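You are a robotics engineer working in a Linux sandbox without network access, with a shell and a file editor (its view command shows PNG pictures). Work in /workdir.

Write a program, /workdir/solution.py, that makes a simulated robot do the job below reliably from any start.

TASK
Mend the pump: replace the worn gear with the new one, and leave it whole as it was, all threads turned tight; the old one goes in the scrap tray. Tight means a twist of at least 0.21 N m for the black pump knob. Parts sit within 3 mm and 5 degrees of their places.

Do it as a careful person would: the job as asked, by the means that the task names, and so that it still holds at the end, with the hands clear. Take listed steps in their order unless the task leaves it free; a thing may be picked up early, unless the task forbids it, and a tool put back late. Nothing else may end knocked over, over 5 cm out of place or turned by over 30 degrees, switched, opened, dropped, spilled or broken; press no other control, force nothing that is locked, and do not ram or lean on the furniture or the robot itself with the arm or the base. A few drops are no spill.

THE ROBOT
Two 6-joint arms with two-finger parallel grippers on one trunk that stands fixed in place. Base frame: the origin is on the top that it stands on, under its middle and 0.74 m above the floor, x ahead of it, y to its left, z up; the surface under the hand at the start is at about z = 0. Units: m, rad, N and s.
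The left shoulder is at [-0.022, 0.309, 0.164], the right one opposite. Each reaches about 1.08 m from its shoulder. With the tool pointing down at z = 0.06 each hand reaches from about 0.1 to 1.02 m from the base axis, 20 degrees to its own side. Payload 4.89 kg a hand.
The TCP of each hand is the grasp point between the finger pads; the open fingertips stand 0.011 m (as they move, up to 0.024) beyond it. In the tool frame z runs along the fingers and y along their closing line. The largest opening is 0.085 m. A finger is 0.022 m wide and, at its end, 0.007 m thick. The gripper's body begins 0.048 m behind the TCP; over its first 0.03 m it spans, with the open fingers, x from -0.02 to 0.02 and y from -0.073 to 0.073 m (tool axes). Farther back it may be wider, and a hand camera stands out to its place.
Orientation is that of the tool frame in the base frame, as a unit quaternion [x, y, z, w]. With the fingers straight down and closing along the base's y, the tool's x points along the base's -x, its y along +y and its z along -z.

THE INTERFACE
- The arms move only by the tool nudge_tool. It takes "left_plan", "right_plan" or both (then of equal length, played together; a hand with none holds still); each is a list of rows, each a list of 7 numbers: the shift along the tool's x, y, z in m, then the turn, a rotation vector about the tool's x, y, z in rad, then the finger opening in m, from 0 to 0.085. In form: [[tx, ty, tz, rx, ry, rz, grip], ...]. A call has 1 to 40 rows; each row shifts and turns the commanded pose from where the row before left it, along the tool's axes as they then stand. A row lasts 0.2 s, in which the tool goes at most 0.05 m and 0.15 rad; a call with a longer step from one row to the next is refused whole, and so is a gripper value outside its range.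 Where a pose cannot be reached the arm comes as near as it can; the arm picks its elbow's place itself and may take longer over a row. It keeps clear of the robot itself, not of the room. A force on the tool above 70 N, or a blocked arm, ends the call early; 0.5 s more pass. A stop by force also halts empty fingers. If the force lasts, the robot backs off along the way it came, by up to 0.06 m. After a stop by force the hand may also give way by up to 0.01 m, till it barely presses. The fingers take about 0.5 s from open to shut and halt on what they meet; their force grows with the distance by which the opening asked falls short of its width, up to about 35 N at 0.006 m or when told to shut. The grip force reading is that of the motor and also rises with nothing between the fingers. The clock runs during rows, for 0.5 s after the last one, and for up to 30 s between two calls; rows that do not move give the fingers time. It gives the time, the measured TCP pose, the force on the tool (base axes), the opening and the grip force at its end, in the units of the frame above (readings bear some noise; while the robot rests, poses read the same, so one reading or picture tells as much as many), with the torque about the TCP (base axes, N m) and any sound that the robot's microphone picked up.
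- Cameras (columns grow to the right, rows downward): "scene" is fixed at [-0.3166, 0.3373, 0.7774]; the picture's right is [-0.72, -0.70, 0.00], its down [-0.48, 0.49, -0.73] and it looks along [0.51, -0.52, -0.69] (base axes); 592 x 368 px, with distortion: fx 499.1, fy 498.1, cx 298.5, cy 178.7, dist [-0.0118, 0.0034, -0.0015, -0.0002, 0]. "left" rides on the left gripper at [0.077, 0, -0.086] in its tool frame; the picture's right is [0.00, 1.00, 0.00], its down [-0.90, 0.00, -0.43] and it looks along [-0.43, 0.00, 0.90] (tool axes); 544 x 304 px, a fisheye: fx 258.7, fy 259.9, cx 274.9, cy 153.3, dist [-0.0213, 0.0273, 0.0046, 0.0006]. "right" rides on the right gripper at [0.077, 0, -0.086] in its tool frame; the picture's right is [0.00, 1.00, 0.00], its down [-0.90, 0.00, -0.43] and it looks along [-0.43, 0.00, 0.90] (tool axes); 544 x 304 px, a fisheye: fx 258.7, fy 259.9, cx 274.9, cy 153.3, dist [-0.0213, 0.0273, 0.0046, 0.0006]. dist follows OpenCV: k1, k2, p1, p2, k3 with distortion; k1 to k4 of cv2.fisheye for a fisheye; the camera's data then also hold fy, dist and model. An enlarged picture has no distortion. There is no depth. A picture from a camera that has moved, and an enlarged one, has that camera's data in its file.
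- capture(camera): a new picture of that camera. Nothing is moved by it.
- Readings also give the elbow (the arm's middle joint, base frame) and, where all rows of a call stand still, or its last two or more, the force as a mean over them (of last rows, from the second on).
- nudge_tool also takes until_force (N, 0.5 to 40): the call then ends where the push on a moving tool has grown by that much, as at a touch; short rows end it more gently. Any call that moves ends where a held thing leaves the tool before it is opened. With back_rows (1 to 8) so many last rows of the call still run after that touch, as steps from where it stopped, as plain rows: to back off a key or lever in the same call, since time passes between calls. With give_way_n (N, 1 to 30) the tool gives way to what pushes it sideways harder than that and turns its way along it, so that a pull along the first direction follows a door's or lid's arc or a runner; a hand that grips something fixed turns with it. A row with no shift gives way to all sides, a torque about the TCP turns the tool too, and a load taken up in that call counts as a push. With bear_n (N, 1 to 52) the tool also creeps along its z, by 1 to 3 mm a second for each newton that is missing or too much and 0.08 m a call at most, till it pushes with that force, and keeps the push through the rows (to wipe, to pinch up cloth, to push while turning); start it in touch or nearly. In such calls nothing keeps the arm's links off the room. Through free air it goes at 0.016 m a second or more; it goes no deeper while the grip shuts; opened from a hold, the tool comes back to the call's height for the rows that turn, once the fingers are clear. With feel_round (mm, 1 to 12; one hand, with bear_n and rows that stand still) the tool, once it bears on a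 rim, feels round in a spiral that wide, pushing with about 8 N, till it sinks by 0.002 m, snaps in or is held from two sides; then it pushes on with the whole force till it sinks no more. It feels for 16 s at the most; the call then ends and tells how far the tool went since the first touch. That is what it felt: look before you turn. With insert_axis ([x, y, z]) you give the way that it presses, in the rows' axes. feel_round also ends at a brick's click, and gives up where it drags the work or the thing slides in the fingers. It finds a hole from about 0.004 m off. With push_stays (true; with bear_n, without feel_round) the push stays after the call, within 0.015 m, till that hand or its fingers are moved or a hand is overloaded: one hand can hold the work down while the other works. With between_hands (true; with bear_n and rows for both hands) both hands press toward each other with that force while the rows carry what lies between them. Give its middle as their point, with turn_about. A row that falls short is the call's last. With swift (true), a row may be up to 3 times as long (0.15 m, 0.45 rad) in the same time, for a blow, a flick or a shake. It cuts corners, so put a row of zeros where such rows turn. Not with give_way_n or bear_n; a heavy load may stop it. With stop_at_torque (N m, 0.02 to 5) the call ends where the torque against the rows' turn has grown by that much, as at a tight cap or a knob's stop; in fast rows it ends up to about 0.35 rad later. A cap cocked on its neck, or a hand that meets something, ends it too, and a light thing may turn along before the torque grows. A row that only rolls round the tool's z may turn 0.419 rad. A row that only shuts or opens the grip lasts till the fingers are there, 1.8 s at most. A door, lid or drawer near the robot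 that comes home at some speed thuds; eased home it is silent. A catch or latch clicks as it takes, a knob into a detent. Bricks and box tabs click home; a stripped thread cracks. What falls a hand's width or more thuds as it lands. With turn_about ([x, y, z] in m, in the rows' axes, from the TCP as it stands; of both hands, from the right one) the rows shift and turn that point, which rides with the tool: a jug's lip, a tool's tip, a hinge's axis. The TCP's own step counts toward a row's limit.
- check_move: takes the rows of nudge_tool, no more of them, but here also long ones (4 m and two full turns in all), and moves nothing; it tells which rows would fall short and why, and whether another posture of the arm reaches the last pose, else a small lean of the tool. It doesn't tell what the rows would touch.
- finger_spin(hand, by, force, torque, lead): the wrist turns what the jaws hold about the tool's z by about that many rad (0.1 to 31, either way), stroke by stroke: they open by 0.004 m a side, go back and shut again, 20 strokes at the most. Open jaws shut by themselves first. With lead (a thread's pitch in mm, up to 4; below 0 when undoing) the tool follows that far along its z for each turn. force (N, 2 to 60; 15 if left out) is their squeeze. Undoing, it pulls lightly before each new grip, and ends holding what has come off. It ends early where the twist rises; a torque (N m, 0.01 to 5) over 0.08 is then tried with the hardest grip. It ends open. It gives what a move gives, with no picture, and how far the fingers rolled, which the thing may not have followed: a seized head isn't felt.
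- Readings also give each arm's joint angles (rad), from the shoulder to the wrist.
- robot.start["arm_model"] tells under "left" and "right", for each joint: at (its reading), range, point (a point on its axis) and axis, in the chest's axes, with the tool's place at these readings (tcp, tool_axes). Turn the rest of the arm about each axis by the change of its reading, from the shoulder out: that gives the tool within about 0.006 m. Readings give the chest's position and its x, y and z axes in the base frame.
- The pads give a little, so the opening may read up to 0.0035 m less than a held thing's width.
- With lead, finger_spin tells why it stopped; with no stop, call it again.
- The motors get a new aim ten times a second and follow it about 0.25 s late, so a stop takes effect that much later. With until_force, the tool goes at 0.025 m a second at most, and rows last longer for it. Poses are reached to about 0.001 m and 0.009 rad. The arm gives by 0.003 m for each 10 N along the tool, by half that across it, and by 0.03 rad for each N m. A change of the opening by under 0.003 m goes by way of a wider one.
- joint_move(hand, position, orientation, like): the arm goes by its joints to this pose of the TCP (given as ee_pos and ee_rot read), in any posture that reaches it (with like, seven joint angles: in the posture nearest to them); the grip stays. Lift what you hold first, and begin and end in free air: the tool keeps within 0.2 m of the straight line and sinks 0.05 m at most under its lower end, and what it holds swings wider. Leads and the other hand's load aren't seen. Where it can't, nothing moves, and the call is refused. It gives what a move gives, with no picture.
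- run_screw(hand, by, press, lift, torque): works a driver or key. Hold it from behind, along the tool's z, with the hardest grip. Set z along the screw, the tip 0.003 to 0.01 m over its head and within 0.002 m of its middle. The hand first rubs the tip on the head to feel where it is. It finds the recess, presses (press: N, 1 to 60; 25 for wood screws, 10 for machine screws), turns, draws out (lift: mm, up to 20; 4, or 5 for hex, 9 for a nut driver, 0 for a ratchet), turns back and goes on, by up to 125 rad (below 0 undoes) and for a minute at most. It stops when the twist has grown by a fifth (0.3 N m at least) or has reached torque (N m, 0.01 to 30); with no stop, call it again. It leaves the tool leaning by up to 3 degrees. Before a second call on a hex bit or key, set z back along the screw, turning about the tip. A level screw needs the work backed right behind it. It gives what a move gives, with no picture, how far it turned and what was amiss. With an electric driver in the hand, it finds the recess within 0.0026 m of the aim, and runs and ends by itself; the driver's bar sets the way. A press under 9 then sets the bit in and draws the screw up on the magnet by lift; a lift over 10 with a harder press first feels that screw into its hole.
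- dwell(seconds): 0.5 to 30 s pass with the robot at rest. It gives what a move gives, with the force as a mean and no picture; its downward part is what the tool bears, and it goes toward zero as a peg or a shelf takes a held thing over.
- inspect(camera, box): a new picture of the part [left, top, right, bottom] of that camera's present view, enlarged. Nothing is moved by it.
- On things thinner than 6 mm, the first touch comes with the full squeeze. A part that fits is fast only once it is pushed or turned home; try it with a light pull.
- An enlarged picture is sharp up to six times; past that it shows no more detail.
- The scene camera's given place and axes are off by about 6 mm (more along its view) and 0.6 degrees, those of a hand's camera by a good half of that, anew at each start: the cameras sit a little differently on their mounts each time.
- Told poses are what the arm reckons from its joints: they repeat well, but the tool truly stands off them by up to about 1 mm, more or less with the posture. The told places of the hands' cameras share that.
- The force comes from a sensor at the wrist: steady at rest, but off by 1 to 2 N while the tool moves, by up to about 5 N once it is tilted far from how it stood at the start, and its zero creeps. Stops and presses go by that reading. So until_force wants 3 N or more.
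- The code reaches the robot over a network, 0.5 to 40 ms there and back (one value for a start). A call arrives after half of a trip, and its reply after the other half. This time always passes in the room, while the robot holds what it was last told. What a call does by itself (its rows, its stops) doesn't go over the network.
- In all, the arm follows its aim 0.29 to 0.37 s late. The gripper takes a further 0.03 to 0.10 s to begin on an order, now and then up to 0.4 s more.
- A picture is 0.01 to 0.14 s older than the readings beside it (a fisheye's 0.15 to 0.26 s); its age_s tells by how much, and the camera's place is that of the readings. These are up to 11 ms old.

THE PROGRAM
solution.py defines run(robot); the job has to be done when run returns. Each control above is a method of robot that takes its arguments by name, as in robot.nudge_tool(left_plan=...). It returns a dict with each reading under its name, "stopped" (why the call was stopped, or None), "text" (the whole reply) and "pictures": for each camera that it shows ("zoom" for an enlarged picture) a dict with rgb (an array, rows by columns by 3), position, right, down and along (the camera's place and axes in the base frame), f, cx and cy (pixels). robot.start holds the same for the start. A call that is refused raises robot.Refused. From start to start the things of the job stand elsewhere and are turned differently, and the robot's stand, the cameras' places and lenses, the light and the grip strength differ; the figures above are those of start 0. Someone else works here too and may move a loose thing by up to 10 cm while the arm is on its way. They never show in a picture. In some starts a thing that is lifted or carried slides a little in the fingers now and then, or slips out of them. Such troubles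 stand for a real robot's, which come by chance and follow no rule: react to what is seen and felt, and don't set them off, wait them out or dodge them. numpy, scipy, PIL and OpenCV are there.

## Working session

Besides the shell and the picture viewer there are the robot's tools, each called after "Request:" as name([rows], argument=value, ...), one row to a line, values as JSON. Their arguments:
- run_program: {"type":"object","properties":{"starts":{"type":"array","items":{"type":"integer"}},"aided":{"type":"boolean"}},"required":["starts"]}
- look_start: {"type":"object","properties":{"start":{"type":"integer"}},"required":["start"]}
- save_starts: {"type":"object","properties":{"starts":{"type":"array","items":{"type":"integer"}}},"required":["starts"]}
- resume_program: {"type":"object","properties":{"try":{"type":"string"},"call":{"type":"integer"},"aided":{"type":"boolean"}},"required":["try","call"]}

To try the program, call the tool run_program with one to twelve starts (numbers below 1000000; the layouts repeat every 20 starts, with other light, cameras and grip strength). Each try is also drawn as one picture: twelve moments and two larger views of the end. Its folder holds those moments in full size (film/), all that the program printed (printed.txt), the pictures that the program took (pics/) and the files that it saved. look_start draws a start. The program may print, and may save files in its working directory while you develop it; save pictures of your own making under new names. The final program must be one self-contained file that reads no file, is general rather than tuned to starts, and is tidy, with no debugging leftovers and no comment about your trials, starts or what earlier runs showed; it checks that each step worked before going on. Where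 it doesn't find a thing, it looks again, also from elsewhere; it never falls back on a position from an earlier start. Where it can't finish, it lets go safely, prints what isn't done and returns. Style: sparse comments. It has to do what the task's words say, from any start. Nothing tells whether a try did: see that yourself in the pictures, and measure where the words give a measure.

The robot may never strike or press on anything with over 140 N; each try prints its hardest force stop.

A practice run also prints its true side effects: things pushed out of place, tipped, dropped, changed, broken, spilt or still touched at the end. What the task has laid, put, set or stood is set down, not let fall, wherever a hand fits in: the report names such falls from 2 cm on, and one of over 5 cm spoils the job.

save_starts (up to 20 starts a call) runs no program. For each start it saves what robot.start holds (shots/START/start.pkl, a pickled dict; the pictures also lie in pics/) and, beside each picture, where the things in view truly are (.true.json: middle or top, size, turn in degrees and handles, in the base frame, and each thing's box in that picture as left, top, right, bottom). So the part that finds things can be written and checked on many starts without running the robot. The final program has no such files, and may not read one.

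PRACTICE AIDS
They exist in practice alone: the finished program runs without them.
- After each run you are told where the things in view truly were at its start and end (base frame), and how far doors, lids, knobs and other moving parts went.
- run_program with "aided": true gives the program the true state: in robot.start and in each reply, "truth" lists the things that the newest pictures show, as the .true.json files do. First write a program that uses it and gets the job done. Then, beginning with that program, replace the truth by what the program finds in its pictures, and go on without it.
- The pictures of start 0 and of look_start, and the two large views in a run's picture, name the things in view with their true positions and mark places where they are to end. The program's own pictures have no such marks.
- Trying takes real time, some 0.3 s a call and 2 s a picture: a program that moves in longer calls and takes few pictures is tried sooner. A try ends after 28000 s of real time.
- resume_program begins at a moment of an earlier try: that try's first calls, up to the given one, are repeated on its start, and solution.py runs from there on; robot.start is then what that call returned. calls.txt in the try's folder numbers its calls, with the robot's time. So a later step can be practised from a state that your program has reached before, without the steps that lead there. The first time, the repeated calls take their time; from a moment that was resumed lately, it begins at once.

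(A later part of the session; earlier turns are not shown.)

```bash
cd /workdir && cat src/b2_scene.py src/c_arm.py
```

```text
def log_colour(rgb):
    return np.log(cv2.GaussianBlur(rgb.astype(np.float32), (0, 0), 0.7) + 8)


def table_tint(rgb):
    c = log_colour(rgb)
    green = c[..., 1] - 0.5 * (c[..., 0] + c[..., 2])
    return np.median(c[green > np.percentile(green, 75)], 0)


def colours(view):
    """Masks by colour, judged against the green table top."""
    c = log_colour(view.rgb) - view.tint
    r, b, light = c[..., 0] - c[..., 1], c[..., 2] - c[..., 1], c.mean(-1)
    table = (np.abs(r + b) < 0.13) & (np.abs(r - b) < 0.25) & (light > -0.85)
    masks = {"table": table,
             "white": ~table & (np.abs(r - b) < 0.3) & (light > -0.25),
             "black": ~table * (np.abs(r - b) < 0.25) * np.clip(0.5 - light / 0.7, 0, 1),
             "blue": (b - r > 0.17) & (b > 0.24) & (light < 0.45) & (light > -0.9),
             "brown": (r - b > 0.2) & (r < 0.65) & (b < 0.1),
             "red": (r > 0.45) & (c[..., 0] > -0.4)}
    return {name: mask.astype(np.float32) for name, mask in masks.items()}


def ring_share(mask, at, radius):
    a = np.arange(48) * PI / 24
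    return map_coordinates(mask, [at[1] + radius * np.sin(a), at[0] + radius * np.cos(a)], order=0).mean()


def sighting(views, shape):
    """The rough pose of the patch on the table that best has the shape's colour and size, or None."""
    half, res, found = 0.7, 0.002, []
    for view in views:
        centre, masks = np.r_[view.eye[:2], 0.8 * shape.top], colours(view)
        patch, seen = view.plan(masks[shape.colour], centre, half, res)
        table = view.plan(masks["table"], centre, half, res)[0] * seen
        for outline in cv2.findContours(((patch > 0.5) & seen).astype(np.uint8), cv2.RETR_EXTERNAL,
                                        cv2.CHAIN_APPROX_SIMPLE)[0]:
            at, (a, b), angle = cv2.minAreaRect(outline)
            size = cv2.contourArea(outline) * res ** 2 / shape.area
            long, share = max(a, b) * res / (2 * shape.radius), ring_share(table, at, max(a, b) * 0.6 + 3)
            p = np.r_[centre[:2] + np.array(at) * res - half, 0]
            if 0.3 < size < 3 and 0.6 < long < 1.7 and share > 0.35:
                cost = 0.5 * abs(np.log(size)) - share + apart(p, view.eye)
                found.append((cost, frame(p, np.radians(angle + 90 * (b > a)))))
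    return cheapest(found)


def pump_sighting(views):
    """The rough pose of two black knobs on a white cover that stand at their true height, or None."""
    centre, half, res = np.array([0.3, 0, COVER_Z + 0.016]), 0.6, 0.002
    spots, white, table = 0, 0, 0
    for view in views:
        masks = colours(view)
        dark, seen = view.plan(-np.log(view.rgb.mean(-1) + 40).astype(np.float32), centre, half, res)
        spots = spots + (cv2.GaussianBlur(dark, (0, 0), 4) - cv2.GaussianBlur(dark, (0, 0), 9)) * seen / len(views)
        white = np.maximum(white, view.plan(masks["white"], centre, half, res)[0])
        table = np.maximum(table, view.plan(masks["table"], centre * [1, 1, 0], half, res)[0])
    peaks = np.argwhere((spots == cv2.dilate(spots, np.ones((15, 15)))) & (spots > 0.05))[:, ::-1]
    found = []
    for i, a in enumerate(peaks):
        for b in peaks[:i]:
            miss = abs(np.linalg.norm(a - b) * res - 2 * STUD_OUT)
            middle = (a + b) / 2
            if miss < 0.01 and ring_share(white, middle, 4) > 0.7 and ring_share(table, middle, 0.115 / res) > 0.45:
                score = min(spots[a[1], a[0]], spots[b[1], b[0]]) - 10 * miss
                found.append((-score, frame([*(centre[:2] + middle * res - half), 0], np.arctan2(*(a - b)[::-1]))))
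    return cheapest(found)


class Thing:
    """Something on the table; home is the place that it has in the whole pump."""

    def __init__(self, shape, pose, home=None):
        self.shape, self.pose, self.home = shape, pose, home

    def distance(self, X):
        return self.shape.distance(apply(inv(self.pose), X))

    def middle(self):
        return apply(self.pose, self.shape.middle)

    def points(self):
        return apply(self.pose, self.shape.points)

    def upright(self):
        return tilt_of(self.pose) < 0.01


class Skyline:
    """How high the things stand over each spot of the table, each of them grown sideways by spread."""
    RES, HALF = 0.002, 450

    def __init__(self, things, spread):
        self.top = np.zeros((2 * self.HALF + 1,) * 2, np.float32)
        hulls = [apply(thing.pose, block.hull) for thing in things for block in thing.shape.blocks]
        for X in sorted(hulls, key=lambda X: X[:, 2].max()):
            cv2.fillConvexPoly(self.top, cv2.convexHull(self.cell(X)), X[:, 2].max())
        size = 2 * round(spread / self.RES) + 1
        self.top = cv2.dilate(self.top, cv2.getStructuringElement(cv2.MORPH_ELLIPSE, (size, size)))

    def cell(self, X):
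        return np.round(X[..., :2] / self.RES + self.HALF).clip(0, 2 * self.HALF).astype(np.int32)

    def gaps(self, X):
        i = self.cell(X)
        return X[..., 2] - self.top[i[..., 1], i[..., 0]]

    def gap(self, X):
        """How far the lowest of the points is above it."""
        return self.gaps(X).min()

    def margin(self, X):
        i = self.cell(X)
        return cv2.distanceTransform((self.top == 0).astype(np.uint8), cv2.DIST_L2, 5)[i[..., 1], i[..., 0]] * self.RES


class Table:
    """Maps of the bare table top, and of the room beside the leaning leaflet and the walls."""
    CENTRE, HALF, RES = np.array([0.3, 0.0, 0.0]), 0.8, 0.004
    LEANS, HEIGHT = [(0.5, -0.15, 0), (0.5, 0.15, 0)], 0.28

    def __init__(self, views, known):
        g = np.arange(round(2 * self.HALF / self.RES) + 1) * self.RES - self.HALF
        cells = self.CENTRE + np.stack(np.broadcast_arrays(g, g[:, None], 0), -1)
        bare = pale = shown = False
        for view in views:
            masks = colours(view)
            table, seen = view.plan(masks["table"], self.CENTRE, self.HALF, self.RES)
            bare, shown = bare | (table > 0.5) & seen, shown | seen
            pale = pale | (view.plan(masks["white"], self.CENTRE, self.HALF, self.RES)[0] > 0.5) & seen
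        gap = np.min([thing.distance(cells) for thing in known], 0)
        top = cv2.medianBlur((bare | (gap < 0.012)).astype(np.uint8), 3).astype(bool)
        self.bare = -self.distance_from(top)
        self.corner = cells[self.bare > 0.04].max(0)[:2] + 0.028
        tall = ((pale | ~shown) & ~bare & (gap > 0.012) & (cells[..., 0] > 0.15)).astype(np.uint8)
        tall = cv2.morphologyEx(tall, cv2.MORPH_OPEN, np.ones((3, 3)))
        _, label, stats, _ = cv2.connectedComponentsWithStats(tall)
        tall = (stats[label, cv2.CC_STAT_AREA] * self.RES ** 2 > 0.004) & (label > 0)
        tall = cv2.morphologyEx(tall.astype(np.uint8), cv2.MORPH_CLOSE, np.ones((31, 31))).astype(bool) & ~bare
        self.free = self.distance_from(tall) - 0.002

    def distance_from(self, mask):
        outside, inside = (cv2.distanceTransform(m.astype(np.uint8), cv2.DIST_L2, 5) for m in (~mask, mask))
        return (outside - inside) * self.RES

    def cell(self, X):
        i = np.round((X - self.CENTRE + self.HALF)[..., :2] / self.RES).astype(int).clip(0, len(self.bare) - 1)
        return i[..., 1], i[..., 0]

    def margin(self, X):
        """How far inside the bare top; negative outside."""
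        return self.bare[self.cell(X)]

    def room(self, X):
        gaps = [self.free[self.cell(X - X[..., 2:] * lean)] for lean in self.LEANS]
        return np.minimum(np.where(X[..., 2] > self.HEIGHT, 1, np.min(gaps, 0)), (self.corner - X[..., :2]).min(-1))


def outline_mask(view, shape, pose, scale=1.0):
    mask = np.zeros(np.round(np.array(view.rgb.shape[:2]) * scale).astype(int), np.uint8)
    for block in shape.blocks:
        uv = (view.project(apply(pose, block.hull)) + 0.5) * scale - 0.5
        cv2.fillConvexPoly(mask, cv2.convexHull((uv.clip(-5000, 5000) * 16).astype(np.int32)), 1, shift=4)
    return mask


def likeness(view, shape, others):
    """How much each pixel looks like the part, from -1 to 1; 0 on other things of its colour."""
    like = 2 * colours(view)[shape.colour] - 1
    for thing in others:
        if thing.shape.colour == shape.colour:
            like[(outline_mask(view, thing.shape, thing.pose) > 0) & (like > 0)] = 0
    return like


def spots(views, shape, others, table):
    """Points in space where the views agree on a patch of the part's colour and size, with their strength."""
    half, res, levels = 0.7, 0.004, np.arange(0.012, 0.1, 0.012)
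    images = [np.maximum(likeness(view, shape, others), 0) for view in views]
    size, layers = 0.5 * np.sqrt(shape.area / PI) / res, []
    for z in levels:
        flat, seen = np.array([view.plan(image, table.CENTRE + z * UP, half, res)
                               for view, image in zip(views, images)]).swapaxes(0, 1)
        share = (flat * seen).sum(0) / np.maximum(seen.sum(0), 1.5)
        layers.append(cv2.GaussianBlur(share, (0, 0), size) - cv2.GaussianBlur(share, (0, 0), 3 * size) - 0.5 * z)
    strength = np.max(layers, 0)
    i, j = np.nonzero((strength == cv2.dilate(strength, np.ones((int(4 * size),) * 2))) & (strength > 0.15))
    X = table.CENTRE + np.c_[j * res - half, i * res - half, levels[np.argmax(layers, 0)[i, j]]]
    keep = (table.margin(X) > -0.015) & (table.room(X * [1, 1, 0]) > 0) & (apart(X.T, (0, 0)) > 0.06)
    return list(zip(X[keep], strength[i, j][keep]))


class Patch:
    """What a close view tells of a part near a spot: where its colour is, and how far each way of edge is."""

    def __init__(self, view, shape, spot, others):
        self.view, self.shape = view, shape
        depth = (spot - view.eye) @ view.pose[:3, 2]
        self.scale = depth / view.f[0] / (np.sqrt(shape.area) / 40)
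        size = outline_mask(view, shape, frame(spot), self.scale).shape[::-1]
        like = cv2.resize(likeness(view, shape, others), size, interpolation=cv2.INTER_AREA)
        if shape.round:
            like = cv2.morphologyEx(like, cv2.MORPH_CLOSE, cv2.getStructuringElement(cv2.MORPH_ELLIPSE, (11, 11)))
        uv = (np.dstack(np.meshgrid(*map(np.arange, size))) + 0.5) / self.scale - 0.5
        rays = np.dstack([(uv - view.c) / view.f, np.ones(like.shape)]) @ view.pose[:3, :3].T
        self.like = like * view.sees(view.eye + depth * rays)
        self.gaps = edge_gaps(view.rgb) * depth / view.f[0]

    def cover(self, pose):
        return self.like[outline_mask(self.view, self.shape, pose, self.scale) > 0].sum() / 1600

    def creases(self, pose):
        return self.shape.creases(*np.round(10 * unit(apply(inv(pose), self.view.eye) - self.shape.middle)))

    def support(self, pose, skyline):
        """How many of the part's edge points nothing hides, and how many of those the picture bears out."""
        X = apply(pose, self.creases(pose)[0])
        rays = X + (self.view.eye - X) * np.linspace(0.015, 0.4, 30)[:, None, None]
        shown = self.view.sees(X) & (skyline.gaps(rays) > 0).all(0)
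        return shown.sum(), (self.hits(pose, 0.001)[shown] > 0).sum()

    def hits(self, pose, reach):
        """For each edge point of the part, how near the picture has an edge that runs the same way, from 0 to 1."""
        X, along = self.creases(pose)
        uv, ahead = self.view.project(apply(pose, np.array([X, X + 0.001 * along])))
        way = np.round(np.arctan2(*(ahead - uv).T[::-1]) / PI * 12).astype(int) % 12
        u, v = np.round(uv).astype(int).clip(0, np.array(self.gaps.shape[:0:-1]) - 1).T
        return np.maximum(1 - self.gaps[way, v, u] / reach, 0)


def edge_gaps(rgb):
    """For twelve directions, each pixel's distance from the nearest sharp edge that runs about that way."""
    c = cv2.GaussianBlur(np.log(rgb.astype(np.float32) + 60), (0, 0), 1.5)
    dx, dy = (cv2.Sobel(c, cv2.CV_32F, k, 1 - k) for k in (1, 0))
    level = 1000 * max(0.05, 3.5 * np.median(np.hypot(dx, dy).max(-1)))
    edges = cv2.Canny(*((1000 * d).astype(np.int16) for d in (dx, dy)), level, 2 * level, L2gradient=True) > 0
    way = 0.5 * np.arctan2(2 * (dx * dy).sum(-1), (dx * dx - dy * dy).sum(-1)) + PI / 2
    return np.array([cv2.distanceTransform((~edges | (np.abs(wrap(way - a, PI)) > 0.3)).astype(np.uint8), cv2.DIST_L2, 5)
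                     for a in np.arange(12) * PI / 12])


def fit_freely(views, shape, spot, others):
    """The pose, in any attitude, in which the part best fits the views, and the share of its edges that they show."""
    patches, skyline = [Patch(view, shape, spot, others) for view in views], Skyline(others, 0)
    random, size = np.random.default_rng(0), np.sqrt(shape.area)
    full = np.mean([len(shape.creases(*sight)[0]) for sight in np.eye(3) + 1])

    def score(T, step):
        pose = T @ frame(-shape.middle)
        edges = [(patch.hits(pose, max(0.2 * size * step, 0.001)) - 0.3).sum() / full for patch in patches]
        colour = [patch.cover(pose) for patch in patches]
        gaps = skyline.gaps(apply(pose, shape.points))
        unreal = 10 * np.clip(gaps.min(), 0, 0.01) + np.mean(gaps < -0.003)
        return (2 - 1.5 * step) * np.mean(edges) + (0.3 + 0.7 * step) * np.mean(colour) - unreal

    def climb(T, step, count):
        best = score(T, step)
        for _ in range(count):
            d = random.normal(size=6) * step * random.uniform(0.2, 1) * (random.random(6) < 0.5)
            trial = moved(T, d * ([0.4 * shape.radius] * 3 + [0.5] * 3))
            best, T = max((best, T), (score(trial, step), trial), key=lambda pair: pair[0])
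        return best, T

    def twins(T):
        """T, T turned over and T laid level, each with its lobes turned three ways."""
        level = [pitched(frame(pos(T), yaw_of(pitched(T, tilt))), tilt) for tilt in (0, PI)]
        return [moved(U, [0, 0, 0, 0, 0, spin * shape.period / 3]) for U in (T, pitched(T, PI), *level)
                for spin in range(3 if shape.round else 1)]

    pool = [pitched(frame(spot, yaw), tilt) for tilt in np.linspace(0, PI, 5) for yaw in np.arange(10) * PI / 5]
    for step, count, keep in ((1, 40, 16), (0.5, 100, 4), (0.25, 80, 10), (0.12, 150, 3), (0.04, 200, 1)):
        pool = [T for _, T in sorted((climb(T, step, count) for T in pool), key=lambda pair: -pair[0])[:keep]]
        if step == 0.5:
            pool = [U for T in pool for U in twins(T)]
        elif step == 0.12:
            pool += [pitched(T, PI) for T in pool]
    pose = pool[0] @ frame(-shape.middle)
    shown, borne_out = np.sum([patch.support(pose, skyline) for patch in patches], 0)
    return borne_out / max(shown, full), pose


FLIP = np.array([-1.0, 1.0, -1.0])
WRIST, LINK = 0.242 * UP, 0.055
SHOULDER_Z, UPPER_ARM, FOREARM = 0.164, 0.425, 0.392


class Arm:
    """One arm. Its poses are those of the hand frame: z up the fingers, x away from the camera."""

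    def __init__(self, robot, side):
        self.robot, self.side = robot, side
        self.sign = 1 if side == "right" else -1
        model = robot.start["arm_model"][side]
        self.base = np.array(model["point"][0])
        self.roll_limit = model["range"][6][1] - 0.12
        self.lens, self.mount = robot.start["pictures"][side], np.zeros(6)
        self.opening, self.tint = 0.085, None
        self.load = self.offset = self.grip = None
        self.read(robot.start)
        self.aim = self.pose.copy()

    def read(self, reply):
        def get(key):
            return np.array(reply[f"{self.side}_{key}"])

        self.reply = reply
        self.pose = frame(get("ee_pos"))
        self.pose[:3, :3] = Rot.from_quat(get("ee_rot")).as_matrix() * FLIP
        self.gap, self.joints = float(get("finger_gap")), get("joint angles")
        self.force = get("mean force" if f"{self.side}_mean force" in reply else "contact_force")
        self.twist = get("torque")[2]
        self.stopped = reply["stopped"]

    def unwound(self, T):
        """T's yaw, counted the way the wrist now stands."""
        now = self.sign * (self.joints[0] - self.joints[6])
        return now + wrap(yaw_of(T) - now)

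    def bearing(self, T):
        """The direction in which the arm points with its hand at T."""
        d = apply(T, WRIST) - self.base
        return np.arctan2(d[1], d[0]) - self.sign * np.arcsin(min(1, 0.133 / np.hypot(d[0], d[1])))

    def yaw_range(self, T):
        return self.bearing(T) + self.roll_limit * np.array([-1, 1])

    def links(self, T):
        """The centres of balls of radius LINK that hold the wrist and the end of the forearm."""
        back = -heading(self.bearing(T))
        across = np.cross(UP, back)
        wrist = apply(T, WRIST)
        joint = wrist + 0.1 * unit(np.cross(across, T[:3, 2]))
        forearm = joint + 0.13 * self.sign * across
        return np.array([apply(T, 0.65 * WRIST), wrist, apply(T, 1.1 * WRIST), joint, (joint + forearm) / 2, forearm,
                         forearm + 0.1 * back + 0.03 * UP])

    def elbow(self, T):
        way = heading(self.bearing(T))
        d = self.links(T)[5] - self.base - SHOULDER_Z * UP
        span = np.hypot(d @ way, d[2])
        bend = np.arccos(np.clip((UPPER_ARM ** 2 + span ** 2 - FOREARM ** 2) / (2 * UPPER_ARM * span), -1, 1))
        return self.base + way * UPPER_ARM * np.cos(np.arctan2(d[2], d @ way) + bend)

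    def may_reach(self, T):
        """Whether T is within the wrist's travel, and not behind the arm's base."""
        return abs(self.bearing(T)) < 1.7 and abs(wrap(yaw_of(T) - self.bearing(T))) < self.roll_limit + 0.01

    def yaw_for(self, T, before):
        low, high = self.yaw_range(T)
        options = yaw_of(T) + 2 * PI * np.arange(-1, 2)
        return min(options, key=lambda a: abs(a - before) + 100 * max(low - a, a - high, 0))

    def upright_at(self, p, yaw):
        """The upright hand at p, turned as near to this unwound yaw as the wrist allows."""
        return frame(p, np.clip(yaw, *self.yaw_range(frame(p))))

    def row(self, step):
        return [*map(float, step[:3] * FLIP), *map(float, step[3:6] * FLIP), self.opening]

    def still(self, count=1):
        return [self.row(np.zeros(6))] * count

    def poses(self, path, stride, turn):
        """The steps from the commanded pose through the path."""
        A, a = self.aim, self.unwound(self.aim)
        for B in path:
            b = self.yaw_for(B, a)
            lean_a, lean_b = (Rot.from_matrix((frame(0, -y) @ T)[:3, :3]).as_rotvec() for T, y in ((A, a), (B, b)))
            n = int(max(1, np.ceil(np.linalg.norm(pos(B) - pos(A)) / stride),
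                        np.ceil((abs(b - a) + np.linalg.norm(lean_b - lean_a)) / turn)))
            for t in np.arange(1, n + 1) / n:
                yield moved(frame(pos(A) + t * (pos(B) - pos(A)), a + t * (b - a)),
                            np.r_[0, 0, 0, lean_a + t * (lean_b - lean_a)])
            A, a = B, b

    def rows(self, path, stride=0.04, turn=0.14):
        poses = [self.aim, *self.poses(path, stride, turn)]
        return [self.row(step_between(A, B)) for A, B in zip(poses, poses[1:])]

    def roll(self, angle, rise=0.0, rate=0.4):
        n = int(abs(angle) / rate) + 1
        return [self.row(np.array([0, 0, rise, 0, 0, angle]) / n)] * n

    def play(self, rows, **options):
        """Run the rows and keep track of the commanded pose; True if nothing stopped them."""
        for i in range(0, len(rows), 40):
            self.read(self.robot.nudge_tool(**{self.side + "_plan": rows[i:i + 40]}, **options))
            for row in rows[i:i + 40]:
                self.aim = moved(self.aim, np.array(row[:6]) * np.tile(FLIP, 2))
            stopped = self.stopped
            if stopped or "bear_n" in options:
                self.resync()
            if self.load and not self.holds(self.grip.width):
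                self.lose_load()
            if stopped:
                return False
        return True

    def lose_load(self):
        part, self.load = self.load, None
        self.go(self.pose)
        if self.holds(self.grip.width):
            self.load = part
            return
        part.pose = self.pose @ self.offset
        raise Slipped(part)

    def resync(self):
        """Take the measured pose for the commanded one wherever they have clearly parted."""
        d = step_between(self.aim, self.pose)
        self.aim = moved(self.aim, d * (np.abs(d) > [0.001, 0.001, 0.0005, 0.02, 0.02, 0.02]))

    def go(self, *path, stride=0.04, settle=2):
        """Move through free air, and learn from the rest pose where the commanded one lies."""
        slack = np.array([0.0006] * 3 + [0.007] * 3)
        for way in (path, path[-1:]):
            done = self.play(self.rows(way, stride) + self.still(settle))
            d = step_between(self.aim, self.pose)
            self.aim = moved(self.aim, d - 0.7 * np.clip(d, -slack, slack))
            miss = np.linalg.norm(pos(self.pose) - pos(path[-1]))
            if not done or not 0.0015 < miss < 0.02:
                break
        return done and miss < 0.006

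    def can(self, path):
        try:
            reply = self.robot.check_move(**{self.side + "_plan": self.rows(path, 4.0, 1.6)})
        except self.robot.Refused:
            return False
        return "short" not in reply["text"]

        self.opening = float(opening)
        self.play(self.still())

    def holds(self, width):
        return -0.005 < self.gap - width < 0.003

    def feel(self, goal, force):
        """Move slowly to the goal; True if it touched something on the way."""
        return not self.play(self.rows([goal], 0.005), until_force=force)

    def view(self, picture):
        if self.tint is None:
            self.tint = table_tint(np.asarray(picture["rgb"])[..., :3])
        return View(picture, self.mount, self.pose, self.gap, self.tint)

    def capture(self):
        return self.view(self.robot.capture(camera=self.side)["pictures"][self.side])

    def zoom(self, centre, radius):
        """Enlarged picture of a ball."""
        v = apply(inv(self.pose), centre) * FLIP - [0.077, 0, -0.086]
        x, y, z = v[1], v @ [-0.902, 0, -0.431], v @ [-0.431, 0, 0.902]
        r = np.hypot(x, y) + 1e-9
        size = np.array(np.shape(self.lens["rgb"])[1::-1])
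        middle = self.lens["f"] * np.arctan2(r, z) / r * np.array([x, y]) + [self.lens["cx"], self.lens["cy"]]
        middle = np.clip(middle, 0, size)
        half = max(self.lens["f"] * radius / np.linalg.norm(v), 30)
        box = np.r_[np.maximum(middle - half, 0), np.minimum(middle + half, size)]
        return self.view(self.robot.inspect(camera=self.side, box=[int(b) for b in box])["pictures"]["zoom"])
```

```bash
cd /workdir && cat src/d_bench.py
```

```text
LEANS = (0.0, 0.3, -0.25, 0.5, -0.45, 0.7, -0.6, 0.9, 1.1)
AIMS = [(x, back) for back in (0.014, 0.018) for x in (0.0, -0.005, 0.005)] + [(-0.005, 0.022), (0.005, 0.022)]
ROOM, SHUT = 0.016, 0.002
SLID = np.array([1e-6, 0.0005, 0.006, 1e-6, 1e-6, 0.05])
ASKEW = np.array([0.003, 0.001, 0.004, 0.01, 0.06, 0.05])


@lru_cache(maxsize=None)
def hand_points(opening):
    """Points on the fingers, the palm and the camera."""
    w, tip = opening / 2, 1.8 * opening ** 2 - 0.0245
    side = np.array([(0.011, w, 0.014), (0.011, w, tip), (0.011, w + 0.008, tip), (0.011, w + 0.012, tip + 0.024),
                     (0.014, w + 0.025, 0.02), (0.02, w + 0.035, 0.035), (0.02, 0.073, 0.048), (0.02, 0, 0.048)])
    side = np.vstack([np.linspace(a, b, int(np.linalg.norm(b - a) / 0.008) + 2)[:-1] for a, b in zip(side, side[1:])])
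    return np.vstack([side * [a, b, 1] for a in (-1, -0.33, 0.33, 1) for b in (-1, 1)]
                     + [[(x, y, z) for y in (-0.04, 0, 0.04)]
                        for x, z in ((-0.105, 0.07), (-0.08, 0.07), (-0.05, 0.07), (0.04, 0.075), (0.042, 0.11))])


def hover(T):
    return backed(shifted(T, 0.04 * UP), 0.022)


class Grip:
    """A way to pinch a part: the hand's pose, and its poses for putting the part down at the origin."""

    def __init__(self, pose, hand, handle, width, rests):
        self.hand, self.handle, self.width = hand, handle, width
        self.opening = width + (0.014 if width > 0.05 else 0.02)
        hands = [(rest, rest @ inv(pose) @ hand) for rest in rests]
        self.rests = [(rest, T) for rest, T in hands
                      if tilt_of(T) < 1.15 and apply(T, hand_points(width))[:, 2].min() > 0.0015]


class Bench:
    """The two arms among the things on the table: reaching, finding, taking and setting down."""

    def __init__(self, robot):
        self.arms = [Arm(robot, side) for side in ("right", "left")]
        self.main, self.helper = self.arms
        self.table, self.things, self.located = None, [], None

    def others(self, part):
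        return [thing for thing in self.things if thing is not part]

    @staticmethod
    def bulk(arm, opening=None):
        """Points on the hand and its load."""
        X = hand_points(opening or arm.opening or arm.grip.width)
        return np.vstack([X, apply(arm.offset, arm.load.shape.points)]) if arm.load else X

    def room(self, arm, T, opening=None):
        """How far the hand, its load, the wrist and the elbow would be from the leaflet and the walls."""
        if self.table is None:
            return 1.0 if T[2, 3] > 0.3 else 0.0
        return min(self.table.room(apply(T, self.bulk(arm, opening))).min(),
                   self.table.room(arm.links(T) - LINK * UP).min() - LINK + 0.005,
                   self.table.corner[1] - arm.elbow(T)[1])

    def clearance(self, arm, T, opening, part):
        """How far the open hand and the wrist would be from everything but the part."""
        X, links = apply(T, hand_points(opening)), arm.links(T)
        room = self.room(arm, T, opening)
        return min([0.002 + 0.4 * room, links[:, 2].min() - LINK - 0.01]
                   + [min(thing.distance(X).min(), thing.distance(links).min() - LINK) for thing in self.others(part)])

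    def arc(self, arm, stations, floor):
        """The lowest path by way of the stations that takes the hand and its load over the things, or None."""
        line, X = [arm.aim, *arm.poses(stations, 0.005, 0.04)], self.bulk(arm)
        skyline = Skyline(self.others(arm.load), 0.008 if arm.load else 0.016)
        margin, ball = 0.012 if arm.load else 0.025, np.c_[disc(0.04)[::8], np.full(6, -LINK)]
        gaps = [min(skyline.gap(apply(T, X)), skyline.gap(arm.links(T)[:, None] + ball)) for T in line]
        z = maximum_filter1d([max(T[2, 3] + max(margin - gap, 0), floor) for T, gap in zip(line, gaps)], 3)
        z = np.minimum(np.maximum.accumulate(z), np.maximum.accumulate(z[::-1])[::-1])
        run = np.arange(len(line)) * 0.005
        z = (z - 3 * np.abs(run[:, None] - run)).max(1)
        corners = cv2.approxPolyDP(np.c_[run, z].astype(np.float32), 0.002, False)[:, 0, 0] / 0.005
        turns = [len(list(arm.poses(stations[:k], 0.005, 0.04))) for k in range(1, len(stations))]
        path = [at_height(line[i], z[i]) for i in sorted({*np.round(corners).astype(int), *turns})]
        least = min(ROOM, self.room(arm, line[0]), self.room(arm, line[-1])) - 0.002
        if any(self.room(arm, at_height(T, h)) < least for T, h in zip(line[4::4], z[4::4])):
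            return None
        return path + [stations[-1]]

    def way_out(self, arm, T):
        """The pose in which a hand that leans low over the table comes upright, as a path; else an empty one."""
        if tilt_of(T) < 0.15 or T[2, 3] > 0.3:
            return []
        P = np.linspace(pos(T), apply(T, WRIST), 9)
        P[:, 2] = max(T[2, 3], 0.16)
        ease = np.min([0 * P[:, 0], apart(P.T, (0, 0)) - 0.16, self.table.room(P) - 0.09]
                      + [apart(P.T, one.base) - 0.27 for one in self.arms], 0)
        return [arm.upright_at(P[np.argmax(ease)], arm.yaw_for(T, 0))]

    def straighten(self, arm):
        way = self.way_out(arm, arm.aim)
        if way:
            arm.go(*(self.arc(arm, way, 0) or way), stride=0.02, settle=1)

    def route(self, arm, goal, *then):
        """A clear path to the goal that the arm can go, and can go on from and come out of again; or None."""
        last = (goal, *then)[-1]
        if not arm.may_reach(goal) or min(apart(apply(last, WRIST), one.base) for one in self.arms) < 0.19:
            return None
        out = self.way_out(arm, last)
        then = [*then, shifted(last, 0.05 * UP), *out] if out else list(then)
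        if min(self.room(arm, T) for T in (goal, *then)) < (-0.004 if then else ROOM):
            return None
        yaw, refusals = arm.unwound(arm.aim), 0
        via = [0.25, -0.1 * arm.sign, min(arm.aim[2, 3], goal[2, 3])]
        detours = [], [arm.upright_at(via, yaw), arm.upright_at(via, arm.yaw_for(goal, yaw))]
        for floor in (0.0, 0.155) if arm.load else (0.085, 0.36):
            for k in range(refusals, 2):
                path = self.arc(arm, detours[k] + [goal], floor)
                if path and arm.can(path + then):
                    return path
                refusals = k + 1 if path else refusals
        return None

    def reach(self, arm, goal, *then):
        """Go to the goal if the arm can, and can go on from there."""
        self.make_way(arm)
        self.straighten(arm)
        path = self.route(arm, goal, *then)
        if path and not arm.go(*path, stride=0.02 if arm.load else 0.045):
            raise Failed(f"the {arm.side} arm was stopped on its way")
        return path is not None

    def travel(self, arm, goal, *then):
        if not self.reach(arm, goal, *then):
            raise Failed(f"the {arm.side} arm has no clear way")

    def make_way(self, arm):
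        other = self.helper if arm is self.main else self.main
        rest = frame([0.33, -0.3 * other.sign, 0.6])
        if apart(pos(other.pose), pos(rest)) > 0.03 or other.pose[2, 3] < 0.57:
            self.straighten(other)
            path = [at_height(other.aim, max(0.36, other.aim[2, 3])),
                    other.upright_at([0.33, -0.24 * other.sign, 0.42], other.unwound(other.aim)), rest]
            if not any(other.go(*path[k:], stride=0.049) for k in range(2)):
                raise Failed(f"the {other.side} arm cannot make way")

    def overviews(self, order=(0, 0, 1, 1, 0, 1)):
        """Pictures of the whole table, by the main arm (0) and the helper (1), each from a new lookout."""
        lookouts = [iter([(0.24, 0.28), (0.03, 0.45), (-0.15, 0.4)]) for _ in self.arms]
        for k in order:
            arm, (y, lean) = (self.main, self.helper)[k], next(lookouts[k])
            arm.opening = 0.085
            if self.reach(arm, pitched(frame([0.33, -y * arm.sign, 0.42]), lean)):
                yield arm.capture()

    def look(self, arm, part, reach=0.02):
        """Find the upright part close to where it is thought to be."""
        shape = part.shape
        view = arm.zoom(apply(part.pose, shape.top * UP), shape.radius + reach)
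        score, pose = match(view, shape, pos(part.pose), reach)
        support, pose = refine(view, shape, pose)
        if score < 0.6 or support < 0.5:
            return False
        part.pose = turned_near(pose, yaw_of(part.pose), shape.period)
        return True

    def views_round(self, spot, part):
        """Slanting close views of a spot from several sides."""
        arm, skyline = self.main, Skyline(self.others(part), 0)
        arm.opening = 0.085
        yaws = arm.bearing(frame(spot)) + np.linspace(-2.5, 2.5, 5)
        if arm.unwound(arm.aim) > yaws[2]:
            yaws = yaws[::-1]
        views = []
        for back, up, turn in ((0.11, 0.15, 0), (0.06, 0.2, 0.6), (0.2, 0.3, 0)):
            yaws = yaws[::-1] if views else yaws
            for yaw in yaws[:5 if len(views) < 3 else 0] + turn:
                T = frame(spot + up * UP - back * heading(yaw), yaw)
                sight = np.linspace(spot, apply(T, np.array([-0.077, 0, 0.086])), 40)[4:]
                if len(views) < 4 and skyline.gap(sight) > 0 and self.reach(arm, T):
                    views.append(arm.zoom(spot, 1.6 * part.shape.radius + 0.025))
        return views

    def likely_spots(self, part, unmoved):
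        """Where to look closely for a lost part, the likeliest first."""
        last, views, tried = part.middle(), [], []
        if unmoved:
            yield last
        for view in self.overviews((0, 0, 0, 1, 1)):
            views.append(view)
            found = spots(views, part.shape, self.others(part), self.table) if len(views) > 1 else []
            found = [f for f in found if min(apart(f[0], arm.base) for arm in self.arms) > 0.1]
            for spot, strength in sorted(found, key=lambda f: apart(f[0], last) - f[1])[:len(views) - 1]:
                if strength - apart(spot, last) > 0.4 - 0.15 * len(views) and all(apart(spot, p) > 0.03 for p in tried):
                    tried.append(spot)
                    yield spot
            if len(views) == 2 and part.home is not None and apart(pos(part.home), last) < 0.1:
                yield apply(part.home, part.shape.middle)

    def examine(self, part, spot):
        """The (support, pose) of the part in close views of the spot."""
        views, others = self.views_round(spot, part), self.others(part)
        if len(views) < 2:
            return 0, None
        support, pose = fit_freely(views, part.shape, spot, others)
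        return support * all(thing.distance(apply(pose, part.shape.middle)) > 0 for thing in others), pose

    def locate(self, part, unmoved=False):
        """Find the part anywhere, however it lies."""
        shape, yaw = part.shape, yaw_of(part.pose)
        for spot in self.likely_spots(part, unmoved):
            support, pose = self.examine(part, spot)
            if 0.45 < support < 0.72:
                support, pose = max((support, pose), self.examine(part, apply(pose, shape.middle)), key=lambda f: f[0])
            if support > 0.58:
                break
        else:
            raise Failed(f"the {shape.name} was not found")
        self.settle(part, pose)
        self.located = part
        if part.upright():
            part.pose = turned_near(part.pose, yaw, shape.period)
            d = None if part.home is None else pos(part.pose) - pos(part.home)
            if d is not None and np.hypot(d[0], d[1]) < 0.004 and -0.005 < d[2] < 0.011:
                part.pose = part.home

    def settle(self, part, pose):
        """Give the part this pose, put right by what it must be resting on."""
        part.pose = part.shape.levelled(pose)
        gap = Skyline(self.others(part), 0).gap(part.points())
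        if abs(gap) < 0.005:
            part.pose = shifted(part.pose, -gap * UP)

    def handles(self, part):
        """The part's handles, turned every way that the fingers could close on them."""
        axis = part.pose[:3, 2] + 1e-3 * self.main.aim[:3, 0]
        level = np.cross(UP, axis) @ part.pose[:3, :3]
        spins = np.arctan2(-level[0], level[1]) + np.arange(12) * PI / 6 if part.shape.round else (0, PI)
        for rank, (handle, width) in enumerate(part.shape.handles):
            for spin in spins:
                turned = frame(pos(handle), spin) @ shifted(handle, -pos(handle))
                if abs((part.pose @ turned)[2, 1]) < 0.7:
                    yield turned, width, rank

    def best_grip(self, part, pivot, handle, width, rests):
        """The (cost, grip) with the fingers along the pivot's z that leads nearest to upright, or None."""
        found = []
        for k, (out, back) in enumerate(AIMS):
            T = moved(pivot, [out, 0, back, 0, 0, 0])
            X = apply(T, hand_points(width))
            if X[:, 2].min() < 0.0015 or part.distance(apply(T, hand_points(width + 0.01))).min() < 0.002:
                continue
            grip = Grip(part.pose, T, handle, width, rests)
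            if grip.rests and min(thing.distance(X).min() for thing in self.others(part)) > 0.0005:
                rest, hand = grip.rests[0]
                found.append((3 * part.shape.disorder(rest) + tilt_of(T) + 0.5 * tilt_of(hand) + 0.05 * k, grip))
                if rest is rests[0]:
                    break
        return min(found, key=lambda f: f[0], default=None)

    def grips(self, part, arms, leans):
        """The (arm, grip) that leave room for the hand, the best first."""
        options = []
        for handle, width, rank in self.handles(part):
            pivot, rests = part.pose @ handle, part.shape.rests(handle)
            y = pivot[:3, 1].copy()
            x = unit(np.cross(y, UP))
            pivot[:3, :3] = np.c_[x, y, np.cross(x, y)]
            found = [self.best_grip(part, pitched(pivot, lean), handle, width, rests) for lean in leans]
            for cost, grip in filter(None, found):
                if self.clearance(arms[0], grip.hand, grip.opening, part) < 0.002:
                    grip.opening, cost = width + 0.009, cost + 0.3
                for arm in arms:
                    gap = self.clearance(arm, grip.hand, grip.opening, part)
                    turn = abs(wrap(yaw_of(grip.hand) - yaw_of(arm.aim if part.shape.round else part.pose)))
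                    cramped = max(0, 0.25 - apart(apply(grip.hand, WRIST), arm.base))
                    if gap > 0.0005:
                        options.append((cost + 0.15 * rank + abs(y[2]) + 0.1 * turn + 20 * max(0, 0.012 - gap)
                                        + 15 * cramped + (arm is self.helper), arm, grip))
        return [option[1:] for option in sorted(options, key=lambda option: option[0])]

    def hover_over(self, part, way):
        ways = [way] if way else [([self.main], [0.0])] * bool(part.upright()) + [(self.arms, LEANS)]
        for arms, leans in ways:
            for arm, grip in self.grips(part, arms, leans)[:120]:
                arm.opening = grip.opening
                if self.reach(arm, hover(grip.hand), grip.hand):
                    return arm, grip
        return None, None

    def pick(self, part, way=None):
        """Pick the part up, in the way (arms, leans) if one is given; returns the arm and whether the grip is exact."""
        force = 12
        for _ in range(7):
            if not part.upright() and self.located is not part:
                self.locate(part, unmoved=True)
            before, (arm, grip) = part.pose, self.hover_over(part, way)
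            exact = arm and (part.pose is part.home or part.upright() and self.look(arm, part))
            if exact:
                turn = 0.0 if part.shape.round else wrap(yaw_of(part.pose) - yaw_of(before))
                grip.hand = frame(pos(part.pose), turn) @ shifted(grip.hand, -pos(before))
                if apart(pos(before), pos(part.pose)) > 0.01 or abs(turn) > 0.15:
                    continue
            trusted, self.located = exact or self.located is part, None
            if trusted and not arm:
                self.drag(part)
                self.locate(part, unmoved=True)
            elif not (trusted and self.grasp(arm, part, grip)):
                self.locate(part)
            elif self.lift(arm, force):
                return arm, exact
            else:
                self.release(arm)
                force = min(force + 12, 36)
        raise Failed(f"the {part.shape.name} could not be picked up")

    def drag(self, part):
        """Draw a part that leaves no room for a grip into the open, with the shut fingertips on top of it."""
        X, skyline = part.points(), Skyline(self.others(part), 0)
        swept = X + np.array([0.02, 0.05])[:, None, None, None] * SPOKES[:, None]
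        ease = np.min([self.table.room(swept), self.table.margin(swept), skyline.margin(swept)], (0, 3)).sum(0)
        d, top = 0.05 * SPOKES[np.argmax(ease)], np.r_[part.middle()[:2], X[:, 2].max()]
        for lean in (0.0, 0.3, 0.55):
            for arm in self.arms:
                hands = [backed(pitched(frame(top, yaw), lean), 0.024) for yaw in np.arange(12) * PI / 6]
                gaps = [min(self.clearance(arm, shifted(T, s * d), SHUT, part) for s in (0, 1)) for T in hands]
                for gap, T in sorted(zip(gaps, hands), key=lambda pair: -pair[0]):
                    arm.opening = SHUT
                    if gap > 0.003 and self.reach(arm, shifted(T, 0.04 * UP), T, shifted(T, d)):
                        arm.feel(shifted(T, -0.015 * UP), 4)
                        arm.feel(shifted(arm.aim, d - 0.001 * UP), 20)
                        arm.go(shifted(arm.aim, 0.05 * UP), stride=0.025)
                        part.pose = shifted(part.pose, d)
                        return
        raise Failed(f"the {part.shape.name} is out of reach")

    def grasp(self, arm, part, grip):
        """Come down on the part from the hover and shut the fingers."""
        above = shifted(grip.hand, 0.04 * UP)
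        arm.go(above, settle=1)
        if not arm.feel(grip.hand, 7) and arm.go(grip.hand):
            arm.set_grip(0)
            if arm.holds(grip.width):
                arm.load, arm.grip, arm.offset = part, grip, inv(arm.pose) @ part.pose
                arm.offset[1, 3] -= (arm.offset @ grip.handle)[1, 3]
                return True
            arm.set_grip(grip.opening)
        arm.go(above, stride=0.02)
        return False

    def lift(self, arm, force):
        """Lift the load by feel until it is clear; False if it sticks."""
        start, X = arm.aim, apply(arm.pose @ arm.offset, arm.load.shape.points)
        rise = max(0.012 - Skyline(self.others(arm.load), 0.006).gap(X), 0.008)
        if arm.feel(shifted(start, rise * UP), force):
            arm.go(start, stride=0.01)
            return False
        return True

    def look_at_load(self, arm):
        """Measure how the upright load sits in the fingers, which it may have slid in."""
        shape, pose = arm.load.shape, arm.pose @ arm.offset
        view = arm.zoom(apply(pose, (shape.top - 0.004) * UP), shape.radius + 0.012)
        for freedom, enough in ((SLID, 0.75), (ASKEW, 0.55)):
            fits = [refine(view, shape, shifted(pose, -sag * UP), freedom, (0.004, 0.002, 0.0007, 0.0004),
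                           backed(arm.pose, -0.012)) for sag in (0.0, 0.005, 0.01)]
            support, found = max(fits, key=lambda fit: fit[0] + 0.1 * (fit is fits[0]))
            if support > enough:
                arm.offset = inv(arm.pose) @ found
                return True
        return False

    def release(self, arm, rise=0.05):
        arm.load = None
        arm.set_grip(min(arm.grip.width + 0.014, arm.grip.opening))
        arm.go(shifted(arm.aim, rise * UP), stride=0.025)

    def set_down(self, arm, hands, guard=0.014):
        """Put the load down with the hand at the first of these poses that it can reach and that meets the ground."""
        part, taken, refusals = arm.load, [], 0
        for T in hands:
            place = T @ arm.offset
            if refusals > 60 or any(apart(pos(place), p) < 0.05 for p in taken):
                continue
            if self.clearance(arm, T, arm.grip.width + 0.014, part) < 0.008:
                continue
            if not self.reach(arm, shifted(T, guard * UP), T):
                refusals += 1
                continue
            if arm.feel(shifted(T, -0.008 * UP), 4.5) and arm.pose[2, 3] < T[2, 3] + 0.012:
                self.settle(part, place)
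                self.release(arm)
                return True
            taken.append(pos(place))
            arm.go(shifted(T, (guard + 0.01) * UP))
        return False

    def free_places(self, arm, hand, toward, shunned):
        """Where the hand, turned any way, puts its load on the bare table within easy reach; the best first."""
        part, skyline = arm.load, Skyline(self.others(arm.load), 0)
        P = np.array([[x, y, 0] for x in np.arange(0.08, 0.6, 0.01) for y in np.arange(-0.6, 0.6, 0.01)])
        spans = np.array([apart(P.T, one.base) for one in (self.main, self.helper, arm)])
        P = P[(spans.min(0) > 0.26) & (spans[[0, 2]].max(0) < 0.72) & (apart(P.T, (0, 0)) > 0.125)]
        hand = shifted(hand, -apply(hand @ arm.offset, part.shape.points)[:, 2].min() * UP)
        wanted, options = 0.025 if tilt_of(hand @ arm.offset) < 0.1 else 0.06, []
        way = apart(P.T, pos(arm.pose)) + 0.7 * apart(P.T, toward) + 2.5 * np.maximum(0.25 - apart(P.T, (0, 0)), 0)
        way = way + sum(0.3 * (apart(P.T, p) < 0.07) for p in shunned)
        yaw = np.clip(arm.unwound(arm.aim), *(arm.yaw_range(arm.aim) + [0.45, -0.45]))
        for turn in np.arange(-3, 5) * PI / 4:
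            T = frame(0, yaw - yaw_of(hand) + turn) @ hand
            X = P[:, None] + apply(T @ arm.offset, part.shape.points[::3]) * [1, 1, 0]
            margin = np.min([self.table.margin(X), self.table.room(X + 0.1 * UP) - 0.03, skyline.margin(X)], (0, 2))
            cost = way + (0.1 * abs(turn - 2) if len(shunned) > 1 else 0.04 * abs(turn)) + 8 * np.maximum(wanted - margin, 0)
            options += [(c, p, T) for c, p, m in zip(cost, P, margin) if m > 0.012]
        tried = []
        for _, p, T in sorted(options, key=lambda option: option[0]):
            if len(tried) < 400 and all(T is not other or apart(p, q) > 0.025 for q, other in tried):
                tried.append((p, T))
                if any(self.room(self.main, frame(p + 0.03 * UP, yaw_of(T) + a), 0.07) > ROOM for a in (0, PI)):
                    yield shifted(T, p)

    def set_aside(self, arm, toward, shunned=()):
        """Put the load on the table, not far from a thing that it has to go to, as upright as the grip allows."""
        places = (self.free_places(arm, hand, pos(toward.pose), shunned) for _, hand in arm.grip.rests)
        if not any(self.set_down(arm, hands) for hands in places):
            raise Failed(f"there is no free place for the {arm.load.shape.name}")
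```

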